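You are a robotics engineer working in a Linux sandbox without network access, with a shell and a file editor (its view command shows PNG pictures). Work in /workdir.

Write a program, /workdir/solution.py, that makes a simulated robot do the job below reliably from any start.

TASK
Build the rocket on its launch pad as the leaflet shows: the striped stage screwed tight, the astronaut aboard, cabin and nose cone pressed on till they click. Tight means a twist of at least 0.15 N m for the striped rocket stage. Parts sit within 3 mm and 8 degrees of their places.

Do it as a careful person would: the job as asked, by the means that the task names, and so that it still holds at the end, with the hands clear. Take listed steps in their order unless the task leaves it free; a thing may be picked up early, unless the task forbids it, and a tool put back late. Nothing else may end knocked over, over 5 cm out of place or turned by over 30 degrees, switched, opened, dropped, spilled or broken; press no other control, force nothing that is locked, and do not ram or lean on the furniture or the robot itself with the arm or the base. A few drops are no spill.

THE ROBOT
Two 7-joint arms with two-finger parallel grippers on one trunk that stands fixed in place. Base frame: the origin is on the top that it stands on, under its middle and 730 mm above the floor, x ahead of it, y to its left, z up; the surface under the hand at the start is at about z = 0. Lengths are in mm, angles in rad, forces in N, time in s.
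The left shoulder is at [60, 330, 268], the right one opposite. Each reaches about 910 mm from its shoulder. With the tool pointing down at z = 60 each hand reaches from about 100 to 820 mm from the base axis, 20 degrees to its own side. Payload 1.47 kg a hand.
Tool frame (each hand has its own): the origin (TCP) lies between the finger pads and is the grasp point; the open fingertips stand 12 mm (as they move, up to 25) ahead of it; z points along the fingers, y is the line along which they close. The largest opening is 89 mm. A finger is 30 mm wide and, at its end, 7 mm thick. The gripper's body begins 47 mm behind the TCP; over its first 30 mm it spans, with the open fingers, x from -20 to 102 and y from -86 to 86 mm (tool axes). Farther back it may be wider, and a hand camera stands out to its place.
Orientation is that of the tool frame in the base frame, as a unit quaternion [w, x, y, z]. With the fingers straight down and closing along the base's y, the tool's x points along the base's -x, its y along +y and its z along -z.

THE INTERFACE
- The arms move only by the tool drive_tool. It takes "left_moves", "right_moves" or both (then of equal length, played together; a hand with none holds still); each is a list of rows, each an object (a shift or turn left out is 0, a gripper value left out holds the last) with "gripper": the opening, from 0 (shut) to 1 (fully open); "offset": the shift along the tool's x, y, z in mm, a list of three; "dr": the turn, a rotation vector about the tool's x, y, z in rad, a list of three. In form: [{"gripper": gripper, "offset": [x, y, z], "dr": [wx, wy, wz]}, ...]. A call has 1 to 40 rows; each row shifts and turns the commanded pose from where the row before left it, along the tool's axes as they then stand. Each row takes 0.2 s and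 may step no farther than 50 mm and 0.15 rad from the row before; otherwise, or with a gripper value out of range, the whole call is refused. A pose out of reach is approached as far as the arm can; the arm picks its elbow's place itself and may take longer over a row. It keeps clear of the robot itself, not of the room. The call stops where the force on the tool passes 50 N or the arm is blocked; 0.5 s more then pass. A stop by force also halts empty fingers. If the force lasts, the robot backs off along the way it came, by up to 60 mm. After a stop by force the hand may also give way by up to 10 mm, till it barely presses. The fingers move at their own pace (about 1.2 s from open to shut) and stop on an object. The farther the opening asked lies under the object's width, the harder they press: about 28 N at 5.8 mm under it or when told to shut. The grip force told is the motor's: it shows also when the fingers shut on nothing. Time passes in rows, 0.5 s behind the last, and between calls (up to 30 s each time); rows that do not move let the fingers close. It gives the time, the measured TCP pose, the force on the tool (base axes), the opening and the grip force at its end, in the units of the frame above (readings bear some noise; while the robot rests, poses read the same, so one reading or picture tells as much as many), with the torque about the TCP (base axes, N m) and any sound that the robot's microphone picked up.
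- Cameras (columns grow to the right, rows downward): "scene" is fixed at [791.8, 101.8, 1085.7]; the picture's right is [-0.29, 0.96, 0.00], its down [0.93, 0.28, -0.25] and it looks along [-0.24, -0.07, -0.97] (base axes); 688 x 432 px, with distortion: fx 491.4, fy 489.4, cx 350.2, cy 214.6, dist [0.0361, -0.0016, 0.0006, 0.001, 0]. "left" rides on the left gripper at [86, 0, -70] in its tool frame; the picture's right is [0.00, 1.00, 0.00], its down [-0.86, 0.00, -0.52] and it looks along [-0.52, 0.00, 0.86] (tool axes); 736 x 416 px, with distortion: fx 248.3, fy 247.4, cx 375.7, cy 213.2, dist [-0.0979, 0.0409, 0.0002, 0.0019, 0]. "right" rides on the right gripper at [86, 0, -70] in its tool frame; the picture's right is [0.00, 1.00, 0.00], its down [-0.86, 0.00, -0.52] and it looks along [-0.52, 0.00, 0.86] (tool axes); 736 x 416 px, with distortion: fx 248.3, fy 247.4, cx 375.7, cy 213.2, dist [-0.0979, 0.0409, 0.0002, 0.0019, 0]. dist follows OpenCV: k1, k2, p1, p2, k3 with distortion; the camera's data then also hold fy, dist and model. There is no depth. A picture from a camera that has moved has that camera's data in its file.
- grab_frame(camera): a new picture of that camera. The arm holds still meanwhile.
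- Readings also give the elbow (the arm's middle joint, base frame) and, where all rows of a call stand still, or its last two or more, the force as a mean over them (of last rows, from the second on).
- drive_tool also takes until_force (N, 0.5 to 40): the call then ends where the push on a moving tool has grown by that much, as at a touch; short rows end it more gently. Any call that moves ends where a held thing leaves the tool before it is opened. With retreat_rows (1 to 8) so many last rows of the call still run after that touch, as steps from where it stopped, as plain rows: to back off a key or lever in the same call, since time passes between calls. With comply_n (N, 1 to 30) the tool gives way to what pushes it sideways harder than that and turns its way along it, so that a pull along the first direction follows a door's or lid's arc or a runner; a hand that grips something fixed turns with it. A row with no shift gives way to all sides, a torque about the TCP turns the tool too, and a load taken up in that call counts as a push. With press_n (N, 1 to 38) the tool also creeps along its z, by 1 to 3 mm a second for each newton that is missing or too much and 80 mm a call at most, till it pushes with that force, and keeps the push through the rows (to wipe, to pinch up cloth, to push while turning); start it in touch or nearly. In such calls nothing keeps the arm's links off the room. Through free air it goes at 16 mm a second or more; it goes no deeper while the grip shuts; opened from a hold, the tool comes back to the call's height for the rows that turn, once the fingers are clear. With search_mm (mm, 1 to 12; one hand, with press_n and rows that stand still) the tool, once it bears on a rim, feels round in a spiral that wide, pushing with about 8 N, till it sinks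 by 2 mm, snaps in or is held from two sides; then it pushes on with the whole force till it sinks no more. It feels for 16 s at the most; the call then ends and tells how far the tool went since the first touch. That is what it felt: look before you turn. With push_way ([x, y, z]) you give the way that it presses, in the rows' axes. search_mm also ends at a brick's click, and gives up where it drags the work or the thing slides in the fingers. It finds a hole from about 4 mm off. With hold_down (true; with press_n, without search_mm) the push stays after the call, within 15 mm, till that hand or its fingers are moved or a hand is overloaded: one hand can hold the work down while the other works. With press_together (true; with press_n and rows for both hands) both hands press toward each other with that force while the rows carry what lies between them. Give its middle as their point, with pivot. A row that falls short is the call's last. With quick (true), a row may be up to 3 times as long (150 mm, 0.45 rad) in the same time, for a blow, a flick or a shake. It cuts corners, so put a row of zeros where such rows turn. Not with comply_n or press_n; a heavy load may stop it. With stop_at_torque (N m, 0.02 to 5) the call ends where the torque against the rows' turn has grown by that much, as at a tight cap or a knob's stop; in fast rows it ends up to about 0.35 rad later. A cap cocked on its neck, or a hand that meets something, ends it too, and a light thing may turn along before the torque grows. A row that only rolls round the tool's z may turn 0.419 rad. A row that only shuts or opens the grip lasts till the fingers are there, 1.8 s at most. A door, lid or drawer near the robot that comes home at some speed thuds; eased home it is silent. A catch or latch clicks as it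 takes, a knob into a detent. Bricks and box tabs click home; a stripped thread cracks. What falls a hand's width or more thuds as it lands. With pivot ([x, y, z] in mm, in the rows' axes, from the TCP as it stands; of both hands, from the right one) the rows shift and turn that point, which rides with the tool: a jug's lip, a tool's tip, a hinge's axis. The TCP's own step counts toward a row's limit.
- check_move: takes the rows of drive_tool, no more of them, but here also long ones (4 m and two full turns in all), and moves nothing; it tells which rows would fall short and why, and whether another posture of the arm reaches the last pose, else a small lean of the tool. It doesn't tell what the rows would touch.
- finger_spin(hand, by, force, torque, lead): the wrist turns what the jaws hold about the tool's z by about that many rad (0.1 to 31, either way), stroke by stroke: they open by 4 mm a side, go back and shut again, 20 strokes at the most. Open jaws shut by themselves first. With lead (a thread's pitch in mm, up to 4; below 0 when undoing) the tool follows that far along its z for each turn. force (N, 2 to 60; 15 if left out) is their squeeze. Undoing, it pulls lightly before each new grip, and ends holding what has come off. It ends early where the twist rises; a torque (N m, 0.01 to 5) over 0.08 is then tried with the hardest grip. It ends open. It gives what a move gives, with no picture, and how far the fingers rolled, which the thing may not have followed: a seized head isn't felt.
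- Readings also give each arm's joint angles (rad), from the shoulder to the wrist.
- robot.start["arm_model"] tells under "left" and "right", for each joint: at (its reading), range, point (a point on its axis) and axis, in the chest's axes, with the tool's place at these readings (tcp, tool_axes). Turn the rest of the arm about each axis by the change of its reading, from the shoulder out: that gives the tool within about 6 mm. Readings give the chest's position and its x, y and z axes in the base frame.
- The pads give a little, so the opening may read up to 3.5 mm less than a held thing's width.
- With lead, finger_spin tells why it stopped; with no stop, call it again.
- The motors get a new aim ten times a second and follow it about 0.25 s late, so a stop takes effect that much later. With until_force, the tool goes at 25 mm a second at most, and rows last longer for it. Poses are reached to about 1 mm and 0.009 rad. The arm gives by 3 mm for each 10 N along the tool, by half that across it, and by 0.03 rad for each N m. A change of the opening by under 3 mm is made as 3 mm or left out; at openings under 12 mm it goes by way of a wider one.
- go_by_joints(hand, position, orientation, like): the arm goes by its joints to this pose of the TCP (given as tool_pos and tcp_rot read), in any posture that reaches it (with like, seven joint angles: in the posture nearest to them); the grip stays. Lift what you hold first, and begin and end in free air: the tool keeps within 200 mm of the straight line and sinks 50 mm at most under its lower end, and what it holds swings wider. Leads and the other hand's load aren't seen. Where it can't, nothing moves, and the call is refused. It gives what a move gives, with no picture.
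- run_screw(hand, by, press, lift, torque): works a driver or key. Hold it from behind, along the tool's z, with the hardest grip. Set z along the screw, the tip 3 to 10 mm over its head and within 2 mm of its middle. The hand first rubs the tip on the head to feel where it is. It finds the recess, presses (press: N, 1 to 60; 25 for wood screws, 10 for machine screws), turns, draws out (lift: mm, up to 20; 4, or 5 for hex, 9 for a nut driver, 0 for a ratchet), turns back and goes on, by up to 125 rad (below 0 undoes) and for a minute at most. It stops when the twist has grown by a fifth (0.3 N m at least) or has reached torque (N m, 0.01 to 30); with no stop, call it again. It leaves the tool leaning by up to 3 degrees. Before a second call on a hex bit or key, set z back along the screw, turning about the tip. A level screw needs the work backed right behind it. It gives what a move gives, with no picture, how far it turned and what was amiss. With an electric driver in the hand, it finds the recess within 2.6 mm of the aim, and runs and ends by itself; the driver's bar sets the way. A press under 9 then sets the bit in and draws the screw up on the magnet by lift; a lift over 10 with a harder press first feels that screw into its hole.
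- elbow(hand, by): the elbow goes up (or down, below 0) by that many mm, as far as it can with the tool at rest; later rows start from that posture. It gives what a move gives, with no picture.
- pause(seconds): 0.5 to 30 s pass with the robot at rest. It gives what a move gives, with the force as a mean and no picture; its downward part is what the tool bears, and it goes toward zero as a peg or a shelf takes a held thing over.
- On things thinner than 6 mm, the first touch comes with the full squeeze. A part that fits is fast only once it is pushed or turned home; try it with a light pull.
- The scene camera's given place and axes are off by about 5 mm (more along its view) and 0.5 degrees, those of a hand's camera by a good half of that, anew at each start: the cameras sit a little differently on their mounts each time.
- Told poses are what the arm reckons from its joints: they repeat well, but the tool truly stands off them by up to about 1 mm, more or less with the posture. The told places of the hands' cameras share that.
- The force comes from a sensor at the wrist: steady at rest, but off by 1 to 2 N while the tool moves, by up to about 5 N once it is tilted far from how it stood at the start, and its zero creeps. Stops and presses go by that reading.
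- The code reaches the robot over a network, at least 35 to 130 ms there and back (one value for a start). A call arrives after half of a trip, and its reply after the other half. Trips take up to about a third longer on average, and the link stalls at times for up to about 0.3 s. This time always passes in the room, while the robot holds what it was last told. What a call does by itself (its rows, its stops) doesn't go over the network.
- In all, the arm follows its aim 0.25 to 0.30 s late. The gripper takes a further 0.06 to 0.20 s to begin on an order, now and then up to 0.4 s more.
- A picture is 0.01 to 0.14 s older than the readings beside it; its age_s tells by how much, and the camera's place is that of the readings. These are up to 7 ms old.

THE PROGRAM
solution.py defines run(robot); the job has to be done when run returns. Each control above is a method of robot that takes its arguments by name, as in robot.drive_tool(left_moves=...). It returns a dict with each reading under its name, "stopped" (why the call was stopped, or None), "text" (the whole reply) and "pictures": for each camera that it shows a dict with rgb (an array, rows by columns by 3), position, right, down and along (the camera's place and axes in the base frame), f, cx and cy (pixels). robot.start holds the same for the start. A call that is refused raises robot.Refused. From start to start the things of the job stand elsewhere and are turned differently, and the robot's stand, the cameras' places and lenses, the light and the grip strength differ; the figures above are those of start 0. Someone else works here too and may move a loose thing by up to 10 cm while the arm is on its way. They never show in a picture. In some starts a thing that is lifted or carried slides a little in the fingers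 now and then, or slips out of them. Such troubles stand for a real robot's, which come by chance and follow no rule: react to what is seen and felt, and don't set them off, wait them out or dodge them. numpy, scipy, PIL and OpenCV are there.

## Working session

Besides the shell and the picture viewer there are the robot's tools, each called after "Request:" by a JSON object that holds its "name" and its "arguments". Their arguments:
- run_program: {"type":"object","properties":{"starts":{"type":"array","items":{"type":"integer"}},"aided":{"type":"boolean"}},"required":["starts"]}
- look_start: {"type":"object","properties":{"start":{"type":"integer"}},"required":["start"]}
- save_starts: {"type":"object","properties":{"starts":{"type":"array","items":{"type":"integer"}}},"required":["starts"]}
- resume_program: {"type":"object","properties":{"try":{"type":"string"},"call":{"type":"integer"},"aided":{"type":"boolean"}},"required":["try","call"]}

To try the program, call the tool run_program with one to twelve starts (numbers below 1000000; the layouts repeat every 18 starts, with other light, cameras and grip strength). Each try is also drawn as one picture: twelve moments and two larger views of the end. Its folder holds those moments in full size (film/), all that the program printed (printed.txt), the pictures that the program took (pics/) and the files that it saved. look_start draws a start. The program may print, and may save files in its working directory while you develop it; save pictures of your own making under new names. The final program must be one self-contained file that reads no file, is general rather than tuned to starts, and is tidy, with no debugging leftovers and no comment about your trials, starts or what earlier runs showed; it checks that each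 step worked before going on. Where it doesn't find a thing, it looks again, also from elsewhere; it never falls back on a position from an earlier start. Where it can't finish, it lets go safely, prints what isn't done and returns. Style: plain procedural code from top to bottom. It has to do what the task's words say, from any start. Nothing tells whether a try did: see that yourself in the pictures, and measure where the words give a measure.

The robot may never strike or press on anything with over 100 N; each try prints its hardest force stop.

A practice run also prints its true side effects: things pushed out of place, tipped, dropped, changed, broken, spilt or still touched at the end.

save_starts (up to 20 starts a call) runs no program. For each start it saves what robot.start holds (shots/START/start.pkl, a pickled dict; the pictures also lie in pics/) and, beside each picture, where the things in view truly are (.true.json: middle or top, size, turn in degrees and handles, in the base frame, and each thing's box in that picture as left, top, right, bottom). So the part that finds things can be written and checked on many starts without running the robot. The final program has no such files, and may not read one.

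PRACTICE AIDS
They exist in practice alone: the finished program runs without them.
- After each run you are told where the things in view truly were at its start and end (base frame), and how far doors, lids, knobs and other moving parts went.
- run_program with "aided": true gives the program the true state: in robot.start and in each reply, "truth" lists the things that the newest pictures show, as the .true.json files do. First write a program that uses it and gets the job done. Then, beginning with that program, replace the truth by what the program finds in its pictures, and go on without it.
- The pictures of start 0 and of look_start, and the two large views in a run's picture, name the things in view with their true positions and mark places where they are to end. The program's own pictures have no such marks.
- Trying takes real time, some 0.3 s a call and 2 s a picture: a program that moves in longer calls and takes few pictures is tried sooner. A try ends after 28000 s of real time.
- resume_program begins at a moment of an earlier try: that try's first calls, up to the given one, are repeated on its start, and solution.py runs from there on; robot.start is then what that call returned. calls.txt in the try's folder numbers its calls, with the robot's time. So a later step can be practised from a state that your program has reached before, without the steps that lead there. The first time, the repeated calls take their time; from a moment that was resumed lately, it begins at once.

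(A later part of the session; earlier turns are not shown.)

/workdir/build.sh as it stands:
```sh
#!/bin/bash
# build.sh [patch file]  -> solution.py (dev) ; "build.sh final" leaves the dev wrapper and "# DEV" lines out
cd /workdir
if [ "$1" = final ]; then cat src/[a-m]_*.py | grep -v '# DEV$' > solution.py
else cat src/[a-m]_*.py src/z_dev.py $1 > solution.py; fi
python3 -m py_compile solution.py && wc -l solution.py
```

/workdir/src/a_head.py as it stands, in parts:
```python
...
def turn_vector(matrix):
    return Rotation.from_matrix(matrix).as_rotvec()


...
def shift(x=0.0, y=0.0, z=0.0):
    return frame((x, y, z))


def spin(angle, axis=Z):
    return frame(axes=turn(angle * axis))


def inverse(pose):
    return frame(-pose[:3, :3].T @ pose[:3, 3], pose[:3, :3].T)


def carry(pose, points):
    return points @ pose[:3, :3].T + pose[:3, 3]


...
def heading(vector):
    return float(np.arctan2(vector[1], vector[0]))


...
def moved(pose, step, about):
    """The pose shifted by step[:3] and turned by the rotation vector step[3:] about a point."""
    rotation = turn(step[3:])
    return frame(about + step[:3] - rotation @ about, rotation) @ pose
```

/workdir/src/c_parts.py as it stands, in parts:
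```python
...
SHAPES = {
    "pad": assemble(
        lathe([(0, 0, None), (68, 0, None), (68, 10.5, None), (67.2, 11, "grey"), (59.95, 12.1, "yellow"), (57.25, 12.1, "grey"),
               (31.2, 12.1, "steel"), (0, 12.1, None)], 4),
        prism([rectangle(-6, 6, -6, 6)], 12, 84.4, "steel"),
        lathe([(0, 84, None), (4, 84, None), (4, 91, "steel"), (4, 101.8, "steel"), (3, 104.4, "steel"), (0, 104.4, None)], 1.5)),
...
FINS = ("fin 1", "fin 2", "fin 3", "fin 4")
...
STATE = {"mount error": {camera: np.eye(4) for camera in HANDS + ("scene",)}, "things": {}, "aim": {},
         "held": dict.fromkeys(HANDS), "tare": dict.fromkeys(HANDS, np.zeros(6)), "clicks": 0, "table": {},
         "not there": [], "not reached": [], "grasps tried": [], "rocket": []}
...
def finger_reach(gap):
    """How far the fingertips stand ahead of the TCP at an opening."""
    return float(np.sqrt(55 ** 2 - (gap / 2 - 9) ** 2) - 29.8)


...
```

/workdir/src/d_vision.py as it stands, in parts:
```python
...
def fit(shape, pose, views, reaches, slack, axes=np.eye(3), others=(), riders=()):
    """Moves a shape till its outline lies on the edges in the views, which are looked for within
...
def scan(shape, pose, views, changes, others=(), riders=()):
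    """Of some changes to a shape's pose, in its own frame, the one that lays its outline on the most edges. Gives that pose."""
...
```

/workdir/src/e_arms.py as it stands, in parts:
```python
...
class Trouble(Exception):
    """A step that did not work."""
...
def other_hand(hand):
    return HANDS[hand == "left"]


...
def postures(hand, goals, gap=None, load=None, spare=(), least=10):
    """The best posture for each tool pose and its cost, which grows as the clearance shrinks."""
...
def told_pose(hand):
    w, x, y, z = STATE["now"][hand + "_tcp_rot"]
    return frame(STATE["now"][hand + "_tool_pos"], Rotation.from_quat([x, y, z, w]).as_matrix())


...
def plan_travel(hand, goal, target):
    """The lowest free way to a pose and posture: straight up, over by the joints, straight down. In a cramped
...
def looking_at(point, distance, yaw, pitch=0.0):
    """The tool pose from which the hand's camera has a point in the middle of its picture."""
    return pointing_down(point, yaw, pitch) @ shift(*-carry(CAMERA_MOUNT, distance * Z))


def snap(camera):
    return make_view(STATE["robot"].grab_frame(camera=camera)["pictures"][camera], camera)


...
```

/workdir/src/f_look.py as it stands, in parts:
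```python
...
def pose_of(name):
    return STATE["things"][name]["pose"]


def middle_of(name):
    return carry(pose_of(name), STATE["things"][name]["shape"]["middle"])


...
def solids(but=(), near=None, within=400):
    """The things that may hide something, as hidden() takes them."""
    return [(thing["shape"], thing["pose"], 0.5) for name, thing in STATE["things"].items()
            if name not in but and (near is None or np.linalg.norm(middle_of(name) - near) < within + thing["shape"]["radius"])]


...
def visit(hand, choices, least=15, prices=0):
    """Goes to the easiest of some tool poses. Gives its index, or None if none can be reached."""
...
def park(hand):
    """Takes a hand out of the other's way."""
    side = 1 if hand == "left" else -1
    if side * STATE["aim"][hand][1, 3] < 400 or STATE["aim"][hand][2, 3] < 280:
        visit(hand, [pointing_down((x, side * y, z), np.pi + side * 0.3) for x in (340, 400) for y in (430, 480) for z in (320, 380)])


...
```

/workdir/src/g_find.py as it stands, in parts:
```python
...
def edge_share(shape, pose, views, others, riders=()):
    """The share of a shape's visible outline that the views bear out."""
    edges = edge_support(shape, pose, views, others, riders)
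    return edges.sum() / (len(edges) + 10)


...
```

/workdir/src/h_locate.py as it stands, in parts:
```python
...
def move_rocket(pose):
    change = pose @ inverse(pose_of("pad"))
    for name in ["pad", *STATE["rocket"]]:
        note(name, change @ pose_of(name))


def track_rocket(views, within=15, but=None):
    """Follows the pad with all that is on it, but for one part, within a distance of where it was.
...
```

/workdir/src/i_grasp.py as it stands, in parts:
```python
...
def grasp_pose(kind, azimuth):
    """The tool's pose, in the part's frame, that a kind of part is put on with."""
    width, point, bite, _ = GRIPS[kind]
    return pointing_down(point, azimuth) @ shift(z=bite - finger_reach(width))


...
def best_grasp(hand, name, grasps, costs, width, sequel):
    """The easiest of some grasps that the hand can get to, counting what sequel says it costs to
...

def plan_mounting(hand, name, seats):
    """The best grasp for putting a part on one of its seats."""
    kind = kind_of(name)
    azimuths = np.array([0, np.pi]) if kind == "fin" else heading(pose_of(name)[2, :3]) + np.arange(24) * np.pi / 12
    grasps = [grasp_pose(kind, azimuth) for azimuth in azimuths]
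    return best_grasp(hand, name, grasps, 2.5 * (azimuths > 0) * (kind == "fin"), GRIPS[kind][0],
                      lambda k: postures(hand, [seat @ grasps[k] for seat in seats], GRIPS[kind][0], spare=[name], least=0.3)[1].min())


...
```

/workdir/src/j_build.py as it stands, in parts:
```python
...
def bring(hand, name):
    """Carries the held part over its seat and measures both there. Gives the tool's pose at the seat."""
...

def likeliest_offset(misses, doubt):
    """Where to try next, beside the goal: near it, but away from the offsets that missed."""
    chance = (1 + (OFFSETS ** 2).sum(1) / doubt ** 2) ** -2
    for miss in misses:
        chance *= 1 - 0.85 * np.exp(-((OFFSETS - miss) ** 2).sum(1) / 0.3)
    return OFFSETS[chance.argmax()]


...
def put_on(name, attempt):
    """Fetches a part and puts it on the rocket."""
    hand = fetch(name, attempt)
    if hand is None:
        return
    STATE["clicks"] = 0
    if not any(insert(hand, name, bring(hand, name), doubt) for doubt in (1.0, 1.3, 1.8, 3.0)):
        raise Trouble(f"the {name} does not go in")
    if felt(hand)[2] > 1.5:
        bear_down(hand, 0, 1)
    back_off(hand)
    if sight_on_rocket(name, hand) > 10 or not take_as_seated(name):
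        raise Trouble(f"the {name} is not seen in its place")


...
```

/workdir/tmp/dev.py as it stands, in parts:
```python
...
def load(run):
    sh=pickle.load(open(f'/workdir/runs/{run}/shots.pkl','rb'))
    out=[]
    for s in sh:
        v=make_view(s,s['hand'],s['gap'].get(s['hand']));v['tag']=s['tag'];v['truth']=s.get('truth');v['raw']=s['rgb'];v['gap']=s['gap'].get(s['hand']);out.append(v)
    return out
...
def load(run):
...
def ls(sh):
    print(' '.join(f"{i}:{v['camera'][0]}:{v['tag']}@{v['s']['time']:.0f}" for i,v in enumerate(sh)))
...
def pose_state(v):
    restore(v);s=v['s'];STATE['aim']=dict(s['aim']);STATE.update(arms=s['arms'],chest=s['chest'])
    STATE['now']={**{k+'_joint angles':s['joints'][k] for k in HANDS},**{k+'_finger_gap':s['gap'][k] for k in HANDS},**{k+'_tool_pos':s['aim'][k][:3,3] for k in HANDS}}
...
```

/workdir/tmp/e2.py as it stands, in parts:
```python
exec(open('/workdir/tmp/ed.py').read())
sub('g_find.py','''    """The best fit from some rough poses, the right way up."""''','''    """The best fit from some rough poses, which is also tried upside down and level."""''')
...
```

View /workdir/tmp/a.png

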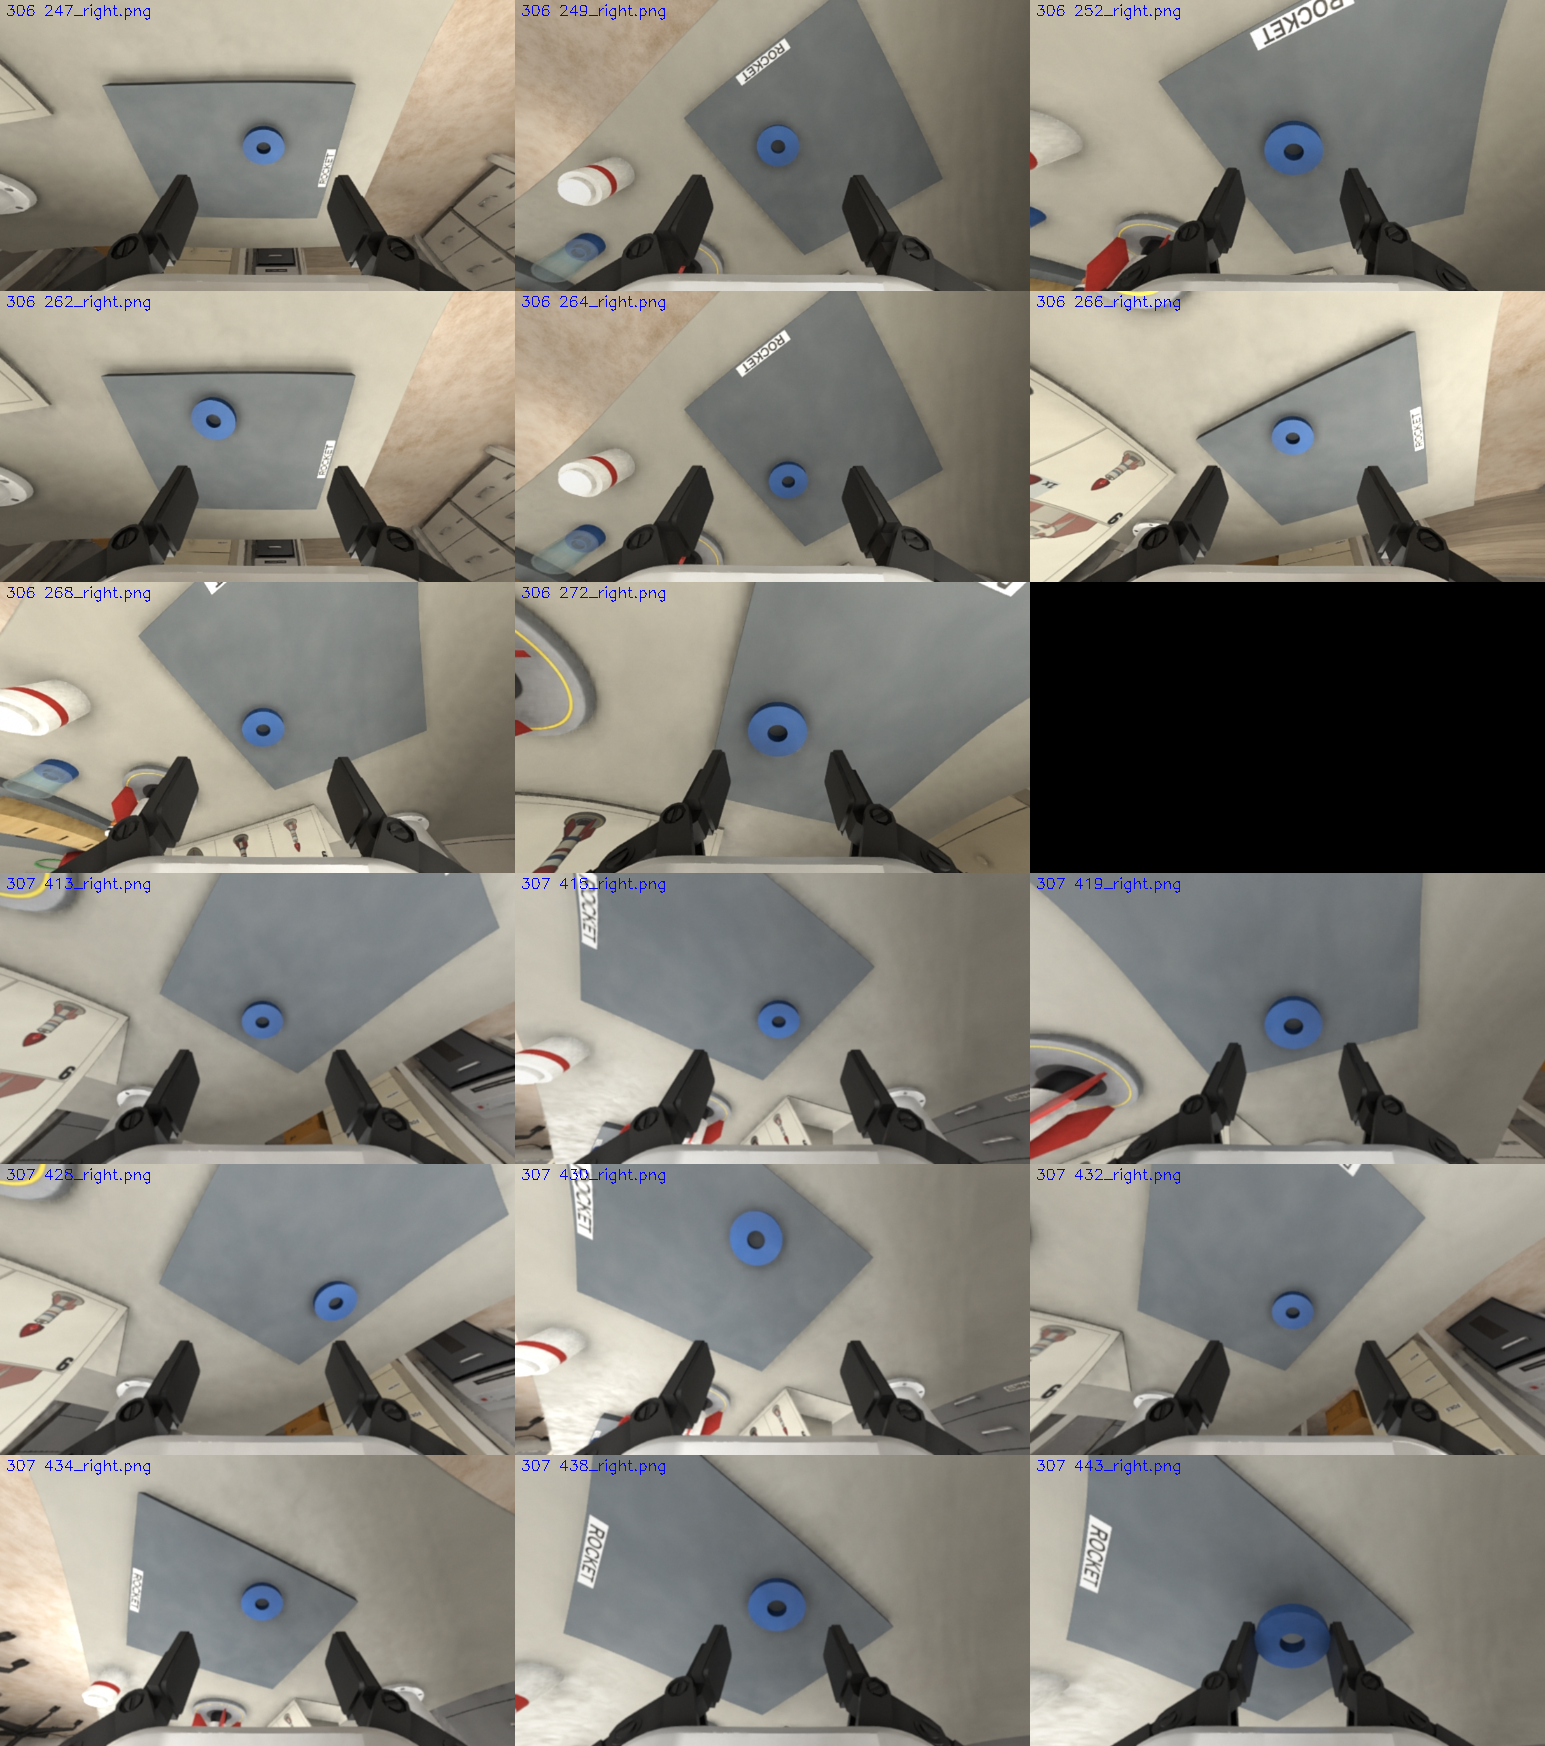

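```bash
cd /workdir; export OMP_NUM_THREADS=1; python3 - <<'E'
import cv2,json,numpy as np
M=np.array([[0,1,0],[-0.8559,0,-0.5172],[-0.5172,0,0.8559]]).T
def ring(d,t):
    j=json.load(open(f'runs/{d}/pics/{t}_right.json'));im=cv2.imread(f'runs/{d}/pics/{t}_right.png').astype(float)
    m=(im[...,0]>1.7*im[...,2]+10).astype(np.uint8);n,l,st,c=cv2.connectedComponentsWithStats(m);k=1+st[1:,4].argmax()
    p=cv2.undistortPoints(c[k][None,None],np.array([[j['f'],0,j['cx']],[0,j['fy'],j['cy']],[0,0,1]]),np.array(j['dist']))[0,0]
    R=np.array([j['right'],j['down'],j['along']]).T;r=R@np.r_[p,1];o=np.array(j['position'])
    return o+r*(20-o[2])/r[2],R@M.T
for d,a,b in (('042_start306',252,272),('042_start307',419,438)):
    (p,T),(q,_)=ring(d,a),ring(d,b);print(d,p.round(),q.round(),'in tool',(T.T@(q-p)).round())
E
```

```text
042_start306 [ 542. -257.   20.] [ 485. -223.   20.] in tool [-66.  -7.  -0.]
042_start307 [ 398. -399.   20.] [ 460. -465.   20.] in tool [82. 38. -0.]
```

```bash
cd /workdir; export OMP_NUM_THREADS=1; cat tmp/ed.py; python3 - <<'E'
def sub(f,a,b):
    s=open(f).read(); assert s.count(a)==1,(f,a,s.count(a)); open(f,'w').write(s.replace(a,b))
sub('src/j_build.py','''def likeliest_offset(''','''def fit_from_aside(name, own, aside):
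    """How a fin over the rocket sits in the fingers, by its own hand's view and by one from its side.
    The rocket shows how far the two arms disagree."""
    shape, tool, pad = SHAPES["fin"], own["tool"], pose_of("pad")
    if track_rocket([aside]):
        aside["told"] = shift(*(pad - pose_of("pad"))[:3, 3]) @ aside["told"]
        move_rocket(pad)
    pose, others = tool @ STATE["things"][name]["in hand"], solids([name], tool[:3, 3], 150)
    steps = itertools.product(np.arange(-8, 9), [0], np.arange(-10, 11), [0], np.arange(-8, 9) * 0.035, [0])
    pose = scan(shape, pose, [aside], np.array([moved(np.eye(4), np.array(step), shape["middle"]) for step in steps]), others)
    pose = fit(shape, pose, [own, aside], (3, 2, 1.5), (2, 0.2, 2, 0.004, 0.05, 0.004), tool[:3, :3], others)
    print('   aside share', edge_share(shape, pose, [aside], others), edge_share(shape, pose, [own], others))  # DEV
    return inverse(tool) @ pose if edge_share(shape, pose, [aside], others) > 0.25 else STATE["things"][name]["in hand"]


def look_from_aside(hand):
    """Has the other hand look how a fin sits in the fingers, as its own hand's camera sees it edge on."""
    name, other = STATE["held"][hand], other_hand(hand)
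    stations = np.array(list(itertools.product((0, np.pi), (0, 0.4, -0.4, 0.8, -0.8), (190, 230, 280), (0.35, 0.6))))
    choices = [looking_at(middle_of(name), distance, heading(told_pose(hand)[:3, 1]) + side + turned, pitch)
               for side, turned, distance, pitch in stations]
    if visit(other, choices, prices=3 * stations[:, 1] ** 2 + stations[:, 2] / 40) is not None:
        STATE["things"][name]["in hand"] = fit_from_aside(name, snap(hand), snap(other))
        park(other)


def likeliest_offset(''')
sub('src/j_build.py','''    if not any(insert(hand, name, bring(hand, name), doubt) for doubt in (1.0, 1.3, 1.8, 3.0)):
        raise Trouble(f"the {name} does not go in")
''','''    for doubt in (1.0, 1.3, 1.8, 3.0):
        if insert(hand, name, bring(hand, name), doubt):
            break
        if name in FINS:
            look_from_aside(hand)
    else:
        raise Trouble(f"the {name} does not go in")
''')
E
cat > tmp/skew.py <<'E'
STOP_AT = 7
_SKEWS = dict(zip(FINS, [(4, 0.08, 0), (5, -0.08, np.pi), (3, -0.1, 0), (4, 0.07, np.pi)]))
_pick_up = pick_up
def pick_up(hand, name, views, grasp, width, gap, posture):
    if name not in _SKEWS or width != 4: return _pick_up(hand, name, views, grasp, width, gap, posture)
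    d, s, _ = _SKEWS.pop(name)
    real = grasp @ shift(z=finger_reach(4) - 5) @ spin(s, Y) @ shift(z=5 - finger_reach(4) - d)
    global look_in_hand
    keep, look_in_hand = look_in_hand, lambda hand: None
    try: _pick_up(hand, name, views, real, width, gap, posture)
    finally: look_in_hand = keep
    STATE['real'] = inverse(real); STATE['things'][name]['in hand'] = inverse(grasp); STATE['force'] = True
    look_in_hand(hand)
_best_grasp = best_grasp
def plan_mounting(hand, name, seats):
    grasps = [grasp_pose('fin', a) for a in (0, np.pi)]
    want = _SKEWS[name][2] if name in _SKEWS else 0
    return best_grasp(hand, name, grasps, 4. * (np.array([0, np.pi]) != want), 4,
                      lambda k: postures(hand, [seat @ grasps[k] for seat in seats], 4, spare=[name], least=0.3)[1].min())
def _err(name):
    e = inverse(STATE['real']) @ STATE['things'][name]['in hand']
    print('ERR', name, 'rib foot', carry(e, np.array([2, 0, 22.8])) - [2, 0, 22.8], 'deg', np.degrees(turn_vector(e[:3, :3])))
_insert = insert
def insert(hand, name, goal, doubt):
    _err(name)
    if STATE.pop('force', False) and name in FORCED: return False
    return _insert(hand, name, goal, doubt)
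FORCED = FINS
E
python3 - <<'E'
s=open('/workdir/tmp/skew.py').read()
s=s.replace("def plan_mounting(hand, name, seats):\n","_plan_mounting = plan_mounting\ndef plan_mounting(hand, name, seats):\n    if name not in FINS: return _plan_mounting(hand, name, seats)\n")
open('/workdir/tmp/skew.py','w').write(s)
E
bash build.sh tmp/skew.py; sed -n 97,100p runs/043_start303/calls.txt
```

```text
def sub(path, old, new):
    path='/workdir/src/'+path if '/' not in path else path
    s=open(path).read(); assert s.count(old)==1,(path,old,s.count(old)); open(path,'w').write(s.replace(old,new))
def between_marks(path, a, b, new):
    path='/workdir/src/'+path
    s=open(path).read(); i=s.index(a); j=s.index(b,i) if b else len(s); open(path,'w').write(s[:i]+new+s[j:])
2324 solution.py
97 206.6 s drive_tool
98 206.7 s grab_frame
99 208.3 s pause
100 209.1 s drive_tool
```

Request:
{"name": "resume_program", "arguments": {"try": "043_start303", "call": 99, "aided": true}}

```text
start 303: the program ran to its end; ended at 718 s after 332 calls; force stops 0; side effects: none; picture: runs/044_start303/film.png
truly, at the start (base frame, mm): launch pad middle [436.0, 56.0, 52.0], turned -148.0 degrees; rocket nozzle middle [356.0, -307.0, 24.0], turned -95.0 degrees; slotted tail section middle [434.0, -221.0, 34.0], turned 48.0 degrees; locking ring middle [468.0, -370.0, 14.0], turned 161.0 degrees; rocket fin middle [554.0, 330.0, 43.0], turned 87.0 degrees; rocket fin middle [504.0, 332.0, 43.0], turned 87.0 degrees; rocket fin middle [454.0, 335.0, 43.0], turned 87.0 degrees; rocket fin middle [404.0, 337.0, 43.0], turned 87.0 degrees; astronaut figure middle [638.0, 118.0, 23.0], turned -33.0 degrees; striped rocket stage middle [576.0, -56.0, 24.0], turned -18.0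 degrees; rocket cabin middle [605.0, 522.0, 28.0], turned -101.0 degrees; nose cone middle [465.0, 545.0, 23.0], turned 0.0 degrees; hull board middle [480.0, -240.0, 6.0], turned 89.0 degrees; toy rocket leaflet middle [190.0, 42.0, 133.0], turned 89.0 degrees; fin board middle [492.0, 394.0, 17.0], turned 87.0 degrees
truly, at the end (base frame, mm): launch pad middle [436.0, 59.0, 52.0], turned -147.0 degrees; rocket nozzle middle [436.0, 59.0, 24.0], turned -52.0 degrees; slotted tail section middle [436.0, 59.0, 58.0], turned 33.0 degrees; locking ring middle [468.0, -370.0, 14.0], turned 161.0 degrees; rocket fin middle [416.0, 89.0, 49.0], turned 124.0 degrees; rocket fin middle [406.0, 39.0, 49.0], turned -146.0 degrees; rocket fin middle [465.0, 80.0, 49.0], turned 35.0 degrees; rocket fin middle [456.0, 30.0, 49.0], turned -56.0 degrees; astronaut figure middle [638.0, 118.0, 23.0], turned -33.0 degrees; striped rocket stage middle [576.0, -56.0, 24.0], turned -18.0 degrees; rocket cabin middle [605.0, 522.0, 28.0], turned -102.0 degrees; nose cone middle [461.0, 547.0, 22.0], turned -2.0 degrees; toy rocket leaflet middle [190.0, 42.0, 133.0], turned 89.0 degrees; hull board middle [480.0, -240.0, 6.0], turned 89.0 degrees; fin board middle [492.0, 394.0, 17.0], turned 87.0 degrees
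resumed /workdir/ckpt/208.3_400_438.pkl 0.6000000000000227
TRUTH moved nose cone [465. 545.  23.] [461. 547.  22.] at 233.2 step fin 1
TRUTH slid fin 1 [0.4 0.2 5. ] dtilt -4.5
ERR fin 1 rib foot [-0.26 -0.05  0.42] deg [-0.04  0.5  -0.01]
ERR fin 1 rib foot [-0.24 -0.04  0.41] deg [-0.03  0.49 -0.03]
TRUTH slid fin 2 [-0.3  0.8  7. ] dtilt -4.1
TRUTH slid fin 2 [-0.5 -0.2  6.5] dtilt 4.0
ERR fin 2 rib foot [-0.34  0.08  7.17] deg [-0.07  4.58  0.08]
TRUTH slid fin 2 [-0.5  0.7  7. ] dtilt 4.0
ERR fin 2 rib foot [-0.34  0.07  7.17] deg [-0.12  4.58  0.08]
TRUTH slid fin 2 [0.1 0.2 6.5] dtilt 4.0
ERR fin 2 rib foot [-0.34  0.05  7.17] deg [-0.13  4.58  0.08]
TRUTH slid fin 2 [-0.8  0.1  6.7] dtilt 4.0
ERR fin 2 rib foot [-0.34  0.08  7.17] deg [-0.15  4.58  0.09]
put_on fin 2: the fin 2 does not go in
TRUTH slid fin 2 [-1.   0.3  6.2] dtilt 4.0
ERR fin 2 rib foot [53.49 -0.06  2.89] deg [  7.19   0.24 179.85]
TRUTH slid fin 3 [-0.3 -0.4  2.5] dtilt 6.0
ERR fin 3 rib foot [0.82 0.04 0.26] deg [ 0.04 -5.76 -0.02]
TRUTH slid fin 3 [ 0.5 -0.2  3.3] dtilt 6.0
ERR fin 3 rib foot [0.81 0.06 0.25] deg [ 0.07 -5.75 -0.03]
TRUTH slid fin 3 [ 0.6 -0.6  2.4] dtilt 6.0
ERR fin 3 rib foot [0.8  0.07 0.24] deg [ 0.1  -5.75 -0.03]
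TRUTH slid fin 3 [ 0.9 -0.2  2.8] dtilt 6.0
ERR fin 3 rib foot [0.79 0.08 0.22] deg [ 0.11 -5.75 -0.04]
put_on fin 3: the fin 3 does not go in
TRUTH slid fin 3 [0.  0.2 2.5] dtilt -6.3
ERR fin 3 rib foot [54.6   0.03  5.73] deg [   9.      0.06 -179.73]
TRUTH slid fin 4 [-0.9  0.3  4.3] dtilt -0.3
ERR fin 4 rib foot [0.51 0.1  2.09] deg [-0.02 -4.01  0.06]
ERR fin 4 rib foot [0.51 0.09 2.07] deg [-0.1  -4.01  0.06]
TRUTH slid fin 4 [-0.4  0.7  4. ] dtilt 4.0
ERR fin 4 rib foot [0.52 0.06 2.06] deg [-0.11 -4.02  0.06]
ERR fin 4 rib foot [0.52 0.05 2.04] deg [-0.1  -4.02  0.07]
put_on fin 4: the fin 4 does not go in
TRUTH slid fin 4 [-1.4  0.8  4.2] dtilt -3.4
ERR fin 4 rib foot [54.47 -0.06  5.77] deg [ -6.16   0.18 179.87]
dev stop
Not done: put_on ring, put_on stage, screw_tight stage, put_on cabin, press_home cabin, put_on astronaut, put_on nose, press_home nose
real 886 cpu 59 MB 208 pictures 52 sim 718.2
```

```bash
cd /workdir; export OMP_NUM_THREADS=1; cp old/final_041.py solution.py; grep -c aside runs/044_start303/log.txt; cat > tmp/t102.py <<'E'
exec(open('/workdir/tmp/dev.py').read())
sh=load('044_start303');ls(sh)
for i,v in enumerate(sh):
    if v['tag'].startswith('look_in_hand') and v['tool'][2,3]>115 and abs(v['tool'][1,3]-56)<60:
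        pose_state(v);hand='left';name=STATE['held'][hand];other='right';STATE['held']=dict(v['s']['held'])
        told_pose=lambda h:STATE['aim'][h]
        stations = np.array(list(itertools.product((0, np.pi), (0, 0.4, -0.4, 0.8, -0.8), (190, 230, 280,340), (0.35, 0.6,0.85))))
        choices = [looking_at(middle_of(name), distance, heading(told_pose(hand)[:3, 1]) + side + turned, pitch) for side, turned, distance, pitch in stations]
        t,c=postures(other,choices,least=15);t2,c2=postures(other,choices,least=-1e3)
        print(i,name,round(np.degrees(heading(told_pose(hand)[:3,0]))),'ok',np.isfinite(c).sum(),'ik',np.isfinite(c2).sum(),[(stations[k].round(1).tolist(),round(c[k],1)) for k in np.argsort(c)[:4] if np.isfinite(c[k])])
E
python3 tmp/t102.py
```

```text
0
0:l:locate:fin 1@216 1:l:locate:fin 1@220 2:l:pick_up:fin 1@226 3:l:look_in_hand:fin 1@233 4:l:look_in_hand:fin 1@239 5:l:look_in_hand:fin 1@244 6:l:put_on:fin 1@255 7:l:locate:fin 2@262 8:l:locate:fin 2@266 9:l:pick_up:fin 2@275 10:l:look_in_hand:fin 2@282 11:l:look_in_hand:fin 2@286 12:l:look_in_hand:fin 2@290 13:l:look_in_hand:fin 2@319 14:l:look_in_hand:fin 2@358 15:l:look_in_hand:fin 2@374 16:l:locate:fin 2@387 17:l:locate:fin 2@390 18:l:pick_up:fin 2@397 19:l:look_in_hand:fin 2@403 20:l:look_in_hand:fin 2@409 21:l:put_on:fin 2@420 22:l:locate:fin 3@428 23:l:locate:fin 3@431 24:l:pick_up:fin 3@436 25:l:look_in_hand:fin 3@442 26:l:look_in_hand:fin 3@448 27:l:look_in_hand:fin 3@454 28:l:look_in_hand:fin 3@472 29:l:look_in_hand:fin 3@491 30:l:look_in_hand:fin 3@512 31:l:locate:fin 3@525 32:l:locate:fin 3@528 33:l:pick_up:fin 3@540 34:l:look_in_hand:fin 3@546 35:l:look_in_hand:fin 3@551 36:l:put_on:fin 3@572 37:l:locate:fin 4@578 38:l:locate:fin 4@581 39:l:pick_up:fin 4@589 40:l:look_in_hand:fin 4@595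 41:l:look_in_hand:fin 4@601 42:l:look_in_hand:fin 4@605 43:l:look_in_hand:fin 4@627 44:l:look_in_hand:fin 4@644 45:l:look_in_hand:fin 4@662 46:l:locate:fin 4@676 47:l:locate:fin 4@679 48:l:pick_up:fin 4@690 49:l:look_in_hand:fin 4@696 50:l:look_in_hand:fin 4@703 51:l:put_on:fin 4@716
4 fin 1 -57 ok 2 ik 84 [([0.0, 0.8, 340.0, 0.8], np.float64(0.5)), ([0.0, 0.4, 340.0, 0.8], np.float64(1.2))]
5 fin 1 -57 ok 2 ik 83 [([0.0, 0.8, 340.0, 0.8], np.float64(0.5)), ([0.0, 0.4, 340.0, 0.8], np.float64(1.2))]
11 fin 2 33 ok 3 ik 95 [([0.0, -0.8, 340.0, 0.8], np.float64(0.5)), ([0.0, -0.4, 340.0, 0.8], np.float64(0.6)), ([0.0, 0.0, 340.0, 0.8], np.float64(0.6))]
12 fin 2 33 ok 3 ik 95 [([0.0, -0.8, 340.0, 0.8], np.float64(0.5)), ([0.0, -0.4, 340.0, 0.8], np.float64(0.6)), ([0.0, 0.0, 340.0, 0.8], np.float64(0.6))]
13 fin 2 33 ok 3 ik 94 [([0.0, -0.8, 340.0, 0.8], np.float64(0.5)), ([0.0, -0.4, 340.0, 0.8], np.float64(0.6)), ([0.0, 0.0, 340.0, 0.8], np.float64(0.6))]
14 fin 2 35 ok 3 ik 93 [([0.0, -0.8, 340.0, 0.8], np.float64(0.5)), ([0.0, -0.4, 340.0, 0.8], np.float64(0.6)), ([0.0, 0.0, 340.0, 0.8], np.float64(0.6))]
20 fin 2 35 ok 4 ik 110 [([0.0, -0.8, 340.0, 0.8], np.float64(0.5)), ([0.0, -0.4, 340.0, 0.8], np.float64(0.6)), ([0.0, 0.0, 340.0, 0.8], np.float64(0.6)), ([0.0, 0.4, 340.0, 0.8], np.float64(0.9))]
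26 fin 3 -145 ok 3 ik 93 [([3.1, -0.8, 340.0, 0.8], np.float64(0.5)), ([3.1, -0.4, 340.0, 0.8], np.float64(0.6)), ([3.1, 0.0, 340.0, 0.8], np.float64(0.6))]
27 fin 3 -145 ok 3 ik 93 [([3.1, -0.8, 340.0, 0.8], np.float64(0.5)), ([3.1, -0.4, 340.0, 0.8], np.float64(0.6)), ([3.1, 0.0, 340.0, 0.8], np.float64(0.6))]
28 fin 3 -145 ok 3 ik 93 [([3.1, -0.8, 340.0, 0.8], np.float64(0.5)), ([3.1, -0.4, 340.0, 0.8], np.float64(0.6)), ([3.1, 0.0, 340.0, 0.8], np.float64(0.6))]
29 fin 3 -145 ok 3 ik 93 [([3.1, -0.8, 340.0, 0.8], np.float64(0.5)), ([3.1, -0.4, 340.0, 0.8], np.float64(0.6)), ([3.1, 0.0, 340.0, 0.8], np.float64(0.6))]
35 fin 3 33 ok 3 ik 94 [([0.0, -0.8, 340.0, 0.8], np.float64(0.5)), ([0.0, -0.4, 340.0, 0.8], np.float64(0.6)), ([0.0, 0.0, 340.0, 0.8], np.float64(0.6))]
41 fin 4 -57 ok 2 ik 84 [([0.0, 0.8, 340.0, 0.8], np.float64(0.5)), ([0.0, 0.4, 340.0, 0.8], np.float64(1.4))]
42 fin 4 -57 ok 2 ik 84 [([0.0, 0.8, 340.0, 0.8], np.float64(0.5)), ([0.0, 0.4, 340.0, 0.8], np.float64(1.4))]
43 fin 4 -56 ok 2 ik 84 [([0.0, 0.8, 340.0, 0.8], np.float64(0.5)), ([0.0, 0.4, 340.0, 0.8], np.float64(1.3))]
44 fin 4 -56 ok 2 ik 84 [([0.0, 0.8, 340.0, 0.8], np.float64(0.5)), ([0.0, 0.4, 340.0, 0.8], np.float64(1.3))]
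50 fin 4 123 ok 1 ik 84 [([3.1, 0.8, 340.0, 0.8], np.float64(0.5))]
```

```bash
cd /workdir; export OMP_NUM_THREADS=1; sed -i 's/(0.35, 0.6,0.85)/(-0.2,-0.45,-0.7)/; s/(0, 0.4, -0.4, 0.8, -0.8), (190, 230, 280,340)/(0, 0.4, -0.4, 0.8, -0.8), (190, 240, 300)/; s/round(c\[k\],1)/float(round(c[k],1))/; s/t,c=postures(other,choices,least=15);/t,c=postures(other,choices,least=15);c+=3*stations[:,1]**2+stations[:,2]\/40;/; s/if v\[.tag.\].startswith/if i in (4,11,26,35,41,50) and v["tag"].startswith/' tmp/t102.py; python3 tmp/t102.py | tail -n +2
```

```text
4 fin 1 -57 ok 8 ik 61 [([3.1, 0.0, 300.0, -0.4], 8.3), ([3.1, 0.4, 300.0, -0.4], 9.3), ([3.1, 0.4, 240.0, -0.7], 9.9), ([3.1, 0.8, 300.0, -0.4], 10.0)]
11 fin 2 33 ok 14 ik 69 [([3.1, 0.0, 240.0, -0.7], 6.3), ([3.1, -0.4, 240.0, -0.7], 6.8), ([3.1, 0.0, 300.0, -0.4], 7.8), ([3.1, 0.0, 300.0, -0.7], 7.8)]
26 fin 3 -145 ok 11 ik 69 [([0.0, 0.0, 240.0, -0.7], 6.3), ([0.0, -0.4, 240.0, -0.7], 6.8), ([0.0, 0.0, 300.0, -0.4], 7.8), ([0.0, 0.0, 300.0, -0.7], 7.8)]
35 fin 3 33 ok 12 ik 69 [([3.1, 0.0, 240.0, -0.7], 6.3), ([3.1, -0.4, 240.0, -0.7], 6.8), ([3.1, 0.0, 300.0, -0.4], 7.8), ([3.1, 0.0, 300.0, -0.7], 7.8)]
41 fin 4 -57 ok 8 ik 63 [([3.1, 0.4, 240.0, -0.7], 8.5), ([3.1, 0.0, 240.0, -0.7], 8.6), ([3.1, 0.0, 300.0, -0.4], 8.9), ([3.1, 0.4, 300.0, -0.4], 9.1)]
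50 fin 4 123 ok 8 ik 62 [([0.0, 0.8, 240.0, -0.7], 8.4), ([0.0, 0.4, 240.0, -0.7], 8.6), ([0.0, 0.0, 240.0, -0.7], 8.6), ([0.0, 0.4, 300.0, -0.4], 9.2)]
```

```bash
cd /workdir; export OMP_NUM_THREADS=1; python3 - <<'E'
exec(open('/workdir/tmp/ed.py').read())
sub('j_build.py','(190, 230, 280), (0.35, 0.6))','(210, 250, 300, 350), (-0.45, -0.7))')
E
cat > tmp/t103.py <<'E'
exec(open('/workdir/tmp/dev.py').read())
sh=load(sys.argv[1]);told_pose=lambda h:STATE['aim'][h]
for i,v in enumerate(sh):
    if v['tag'].startswith('look_in_hand:fin') and v['tool'][2,3]>115 and np.linalg.norm((v['tool']-v['s']['things']['pad'])[:2,3])<60:
        pose_state(v);hand=v['camera'];name=STATE['held'][hand];other=other_hand(hand)
        stations = np.array(list(itertools.product((0, np.pi), (0, 0.4, -0.4, 0.8, -0.8), (210, 250, 300, 350), (-0.45, -0.7))))
        choices = [looking_at(middle_of(name), distance, heading(told_pose(hand)[:3, 1]) + side + turned, pitch) for side, turned, distance, pitch in stations]
        t,c=postures(other,choices,least=15);c+=3*stations[:,1]**2+stations[:,2]/40
        print(i,name,hand,round(np.degrees(heading(told_pose(hand)[:3,0]))),'ok',np.isfinite(c).sum(),[(stations[k].round(1).tolist(),float(round(c[k],1)),bool(plan_travel(other,choices[k],t[k]))) for k in np.argsort(c)[:3] if np.isfinite(c[k])])
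E
for r in 040_start104 040_start103 043_start307 040_start209 040_start210; do echo $r; python3 tmp/t103.py $r; done
```

```text
040_start104
47 fin 1 left -64 ok 17 [([3.1, 0.0, 250.0, -0.7], 7.0, True), ([3.1, 0.0, 250.0, -0.4], 7.1, False), ([3.1, -0.4, 250.0, -0.7], 7.4, False)]
53 fin 2 left 27 ok 27 [([3.1, 0.0, 250.0, -0.7], 6.6, True), ([3.1, 0.0, 250.0, -0.4], 6.8, True), ([3.1, 0.4, 250.0, -0.7], 7.0, True)]
59 fin 3 left -154 ok 23 [([0.0, 0.0, 250.0, -0.7], 6.6, True), ([0.0, 0.0, 250.0, -0.4], 6.7, True), ([0.0, 0.4, 250.0, -0.7], 7.0, True)]
65 fin 4 left 116 ok 22 [([0.0, -0.4, 250.0, -0.7], 7.1, False), ([0.0, 0.0, 250.0, -0.7], 8.0, False), ([0.0, 0.0, 300.0, -0.4], 8.5, True)]
040_start103
35 fin 1 left -104 ok 14 [([3.1, 0.4, 300.0, -0.4], 8.8, False), ([0.0, -0.4, 250.0, -0.4], 9.3, True), ([3.1, 0.0, 250.0, -0.7], 9.6, False)]
41 fin 2 left -15 ok 24 [([3.1, 0.4, 250.0, -0.7], 7.0, True), ([3.1, 0.0, 250.0, -0.4], 7.2, True), ([3.1, 0.0, 250.0, -0.7], 7.6, True)]
47 fin 3 left 75 ok 16 [([3.1, -0.4, 250.0, -0.4], 7.5, True), ([3.1, -0.8, 250.0, -0.7], 8.9, True), ([3.1, -0.8, 300.0, -0.4], 9.7, True)]
53 fin 4 left 166 ok 27 [([0.0, 0.0, 250.0, -0.7], 6.6, True), ([0.0, 0.0, 250.0, -0.4], 6.8, True), ([0.0, 0.4, 250.0, -0.4], 7.5, True)]
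043_start307
54 fin 1 left -90 ok 16 [([3.1, 0.4, 250.0, -0.4], 9.7, False), ([0.0, -0.8, 300.0, -0.4], 10.1, True), ([3.1, 0.4, 300.0, -0.4], 10.8, True)]
60 fin 2 left 0 ok 23 [([3.1, 0.0, 250.0, -0.4], 7.1, True), ([3.1, 0.4, 250.0, -0.7], 7.4, True), ([3.1, 0.0, 250.0, -0.7], 7.4, True)]
66 fin 3 left -180 ok 28 [([0.0, 0.0, 250.0, -0.7], 7.0, True), ([0.0, 0.0, 250.0, -0.4], 7.3, True), ([0.0, 0.4, 250.0, -0.7], 7.4, True)]
72 fin 4 left 90 ok 23 [([3.1, -0.4, 250.0, -0.4], 9.3, True), ([3.1, -0.8, 300.0, -0.4], 10.0, True), ([3.1, -0.8, 250.0, -0.4], 10.6, True)]
040_start209
40 fin 1 left -49 ok 14 [([3.1, 0.4, 250.0, -0.7], 8.2, True), ([3.1, 0.0, 250.0, -0.4], 8.4, True), ([3.1, 0.4, 250.0, -0.4], 8.7, True)]
46 fin 2 left -138 ok 18 [([0.0, 0.0, 250.0, -0.4], 6.7, True), ([0.0, -0.4, 250.0, -0.7], 7.0, True), ([0.0, -0.4, 250.0, -0.4], 7.9, True)]
52 fin 3 left 40 ok 23 [([3.1, 0.0, 250.0, -0.4], 6.6, True), ([3.1, -0.4, 250.0, -0.7], 7.0, True), ([3.1, -0.4, 250.0, -0.4], 7.4, True)]
58 fin 4 left 130 ok 20 [([0.0, 0.4, 250.0, -0.7], 7.8, True), ([0.0, 0.4, 250.0, -0.4], 7.9, True), ([0.0, 0.8, 250.0, -0.7], 8.5, True)]
040_start210
35 fin 1 left -55 ok 13 [([3.1, 0.0, 250.0, -0.4], 8.2, False), ([3.1, 0.4, 250.0, -0.4], 9.0, True), ([3.1, 0.4, 250.0, -0.7], 9.1, True)]
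41 fin 2 left -145 ok 19 [([0.0, 0.0, 250.0, -0.7], 6.5, True), ([0.0, 0.0, 250.0, -0.4], 6.7, True), ([0.0, -0.4, 250.0, -0.7], 7.0, True)]
47 fin 3 left 34 ok 25 [([3.1, 0.0, 250.0, -0.7], 6.5, True), ([3.1, 0.0, 250.0, -0.4], 6.7, True), ([3.1, 0.4, 250.0, -0.7], 6.9, True)]
53 fin 4 left 124 ok 17 [([0.0, 0.4, 250.0, -0.4], 8.2, True), ([0.0, 0.4, 250.0, -0.7], 8.2, True), ([0.0, 0.8, 250.0, -0.7], 8.5, True)]
```

```bash
cd /workdir; bash build.sh tmp/skew.py
```

```text
2324 solution.py
```

Request:
{"name": "resume_program", "arguments": {"try": "043_start303", "call": 99, "aided": true}}

```text
start 303: the program ran to its end; ended at 544 s after 211 calls; force stops 0; side effects: none; picture: runs/045_start303/film.png
truly, at the start (base frame, mm): launch pad middle [436.0, 56.0, 52.0], turned -148.0 degrees; rocket nozzle middle [356.0, -307.0, 24.0], turned -95.0 degrees; slotted tail section middle [434.0, -221.0, 34.0], turned 48.0 degrees; locking ring middle [468.0, -370.0, 14.0], turned 161.0 degrees; rocket fin middle [554.0, 330.0, 43.0], turned 87.0 degrees; rocket fin middle [504.0, 332.0, 43.0], turned 87.0 degrees; rocket fin middle [454.0, 335.0, 43.0], turned 87.0 degrees; rocket fin middle [404.0, 337.0, 43.0], turned 87.0 degrees; astronaut figure middle [638.0, 118.0, 23.0], turned -33.0 degrees; striped rocket stage middle [576.0, -56.0, 24.0], turned -18.0 degrees; rocket cabin middle [605.0, 522.0, 28.0], turned -101.0 degrees; nose cone middle [465.0, 545.0, 23.0], turned 0.0 degrees; hull board middle [480.0, -240.0, 6.0], turned 89.0 degrees; toy rocket leaflet middle [190.0, 42.0, 133.0], turned 89.0 degrees; fin board middle [492.0, 394.0, 17.0], turned 87.0 degrees
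truly, at the end (base frame, mm): launch pad middle [437.0, 56.0, 52.0], turned -147.0 degrees; rocket nozzle middle [437.0, 56.0, 24.0], turned -52.0 degrees; slotted tail section middle [437.0, 56.0, 58.0], turned 33.0 degrees; locking ring middle [468.0, -370.0, 14.0], turned 161.0 degrees; rocket fin middle [418.0, 86.0, 49.0], turned 123.0 degrees; rocket fin middle [457.0, 26.0, 49.0], turned -57.0 degrees; rocket fin middle [467.0, 75.0, 49.0], turned 33.0 degrees; rocket fin middle [407.0, 37.0, 49.0], turned -148.0 degrees; astronaut figure middle [638.0, 118.0, 23.0], turned -33.0 degrees; striped rocket stage middle [576.0, -56.0, 24.0], turned -18.0 degrees; rocket cabin middle [605.0, 522.0, 28.0], turned -102.0 degrees; nose cone middle [461.0, 547.0, 22.0], turned -1.0 degrees; toy rocket leaflet middle [190.0, 42.0, 133.0], turned 89.0 degrees; hull board middle [480.0, -240.0, 6.0], turned 89.0 degrees; fin board middle [492.0, 394.0, 17.0], turned 87.0 degrees
resumed /workdir/ckpt/208.3_400_438.pkl 0.6000000000000227
TRUTH moved nose cone [465. 545.  23.] [461. 547.  22.] at 232.8 step fin 1
TRUTH slid fin 1 [ 0.1 -0.6  3.8] dtilt -4.2
ERR fin 1 rib foot [-0.01 -0.01  3.04] deg [ 0.12  0.33 -0.02]
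ERR fin 1 rib foot [-0.98  0.12  1.51] deg [ 0.15 -4.06 -0.11]
TRUTH slid fin 1 [-3.4 -0.4  2.2] dtilt 2.0
ERR fin 1 rib foot [0.51 0.07 2.37] deg [ 0.16 -6.23 -0.19]
TRUTH slid fin 1 [-1.2 -0.   5.3] dtilt 4.0
ERR fin 1 rib foot [ 2.51  0.01 -3.76] deg [-0.07 -7.96 -0.21]
TRUTH slid fin 1 [1.2 0.1 0.9] dtilt 6.0
put_on fin 1: the fin 1 does not go in
TRUTH slid fin 1 [1.5 0.7 5.3] dtilt 1.9
ERR fin 1 rib foot [-0.39  0.03  6.23] deg [ 0.15  4.61 -0.01]
TRUTH slid fin 2 [0.1 0.6 5.1] dtilt -4.3
TRUTH slid fin 2 [-0.2 -0.1  4.8] dtilt 5.0
ERR fin 2 rib foot [-0.34 -0.03  7.17] deg [-0.04  4.58  0.04]
TRUTH slid fin 2 [0.3 0.8 5.2] dtilt 5.0
ERR fin 2 rib foot [-0.37  0.05  1.32] deg [-0.05  0.24  0.09]
TRUTH slid fin 3 [ 0.6 -0.5  4.4] dtilt 1.0
ERR fin 3 rib foot [ 0.49  0.11 -0.91] deg [ 0.21 -1.51 -0.01]
ERR fin 3 rib foot [ 0.68  0.11 -1.26] deg [ 0.21 -1.04  0.01]
TRUTH slid fin 4 [-0.7  0.1  4.7] dtilt -0.4
TRUTH slid fin 4 [0.1 0.5 4.3] dtilt 4.0
ERR fin 4 rib foot [0.5  0.16 2.12] deg [ 0.04 -4.02  0.06]
TRUTH slid fin 4 [0.4 0.2 4.1] dtilt 4.0
ERR fin 4 rib foot [0.25 0.08 0.01] deg [-0.09  0.13 -0.02]
dev stop
Not done: put_on ring, put_on stage, screw_tight stage, put_on cabin, press_home cabin, put_on astronaut, put_on nose, press_home nose
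real 507 cpu 43 MB 205 pictures 50 sim 543.9
```

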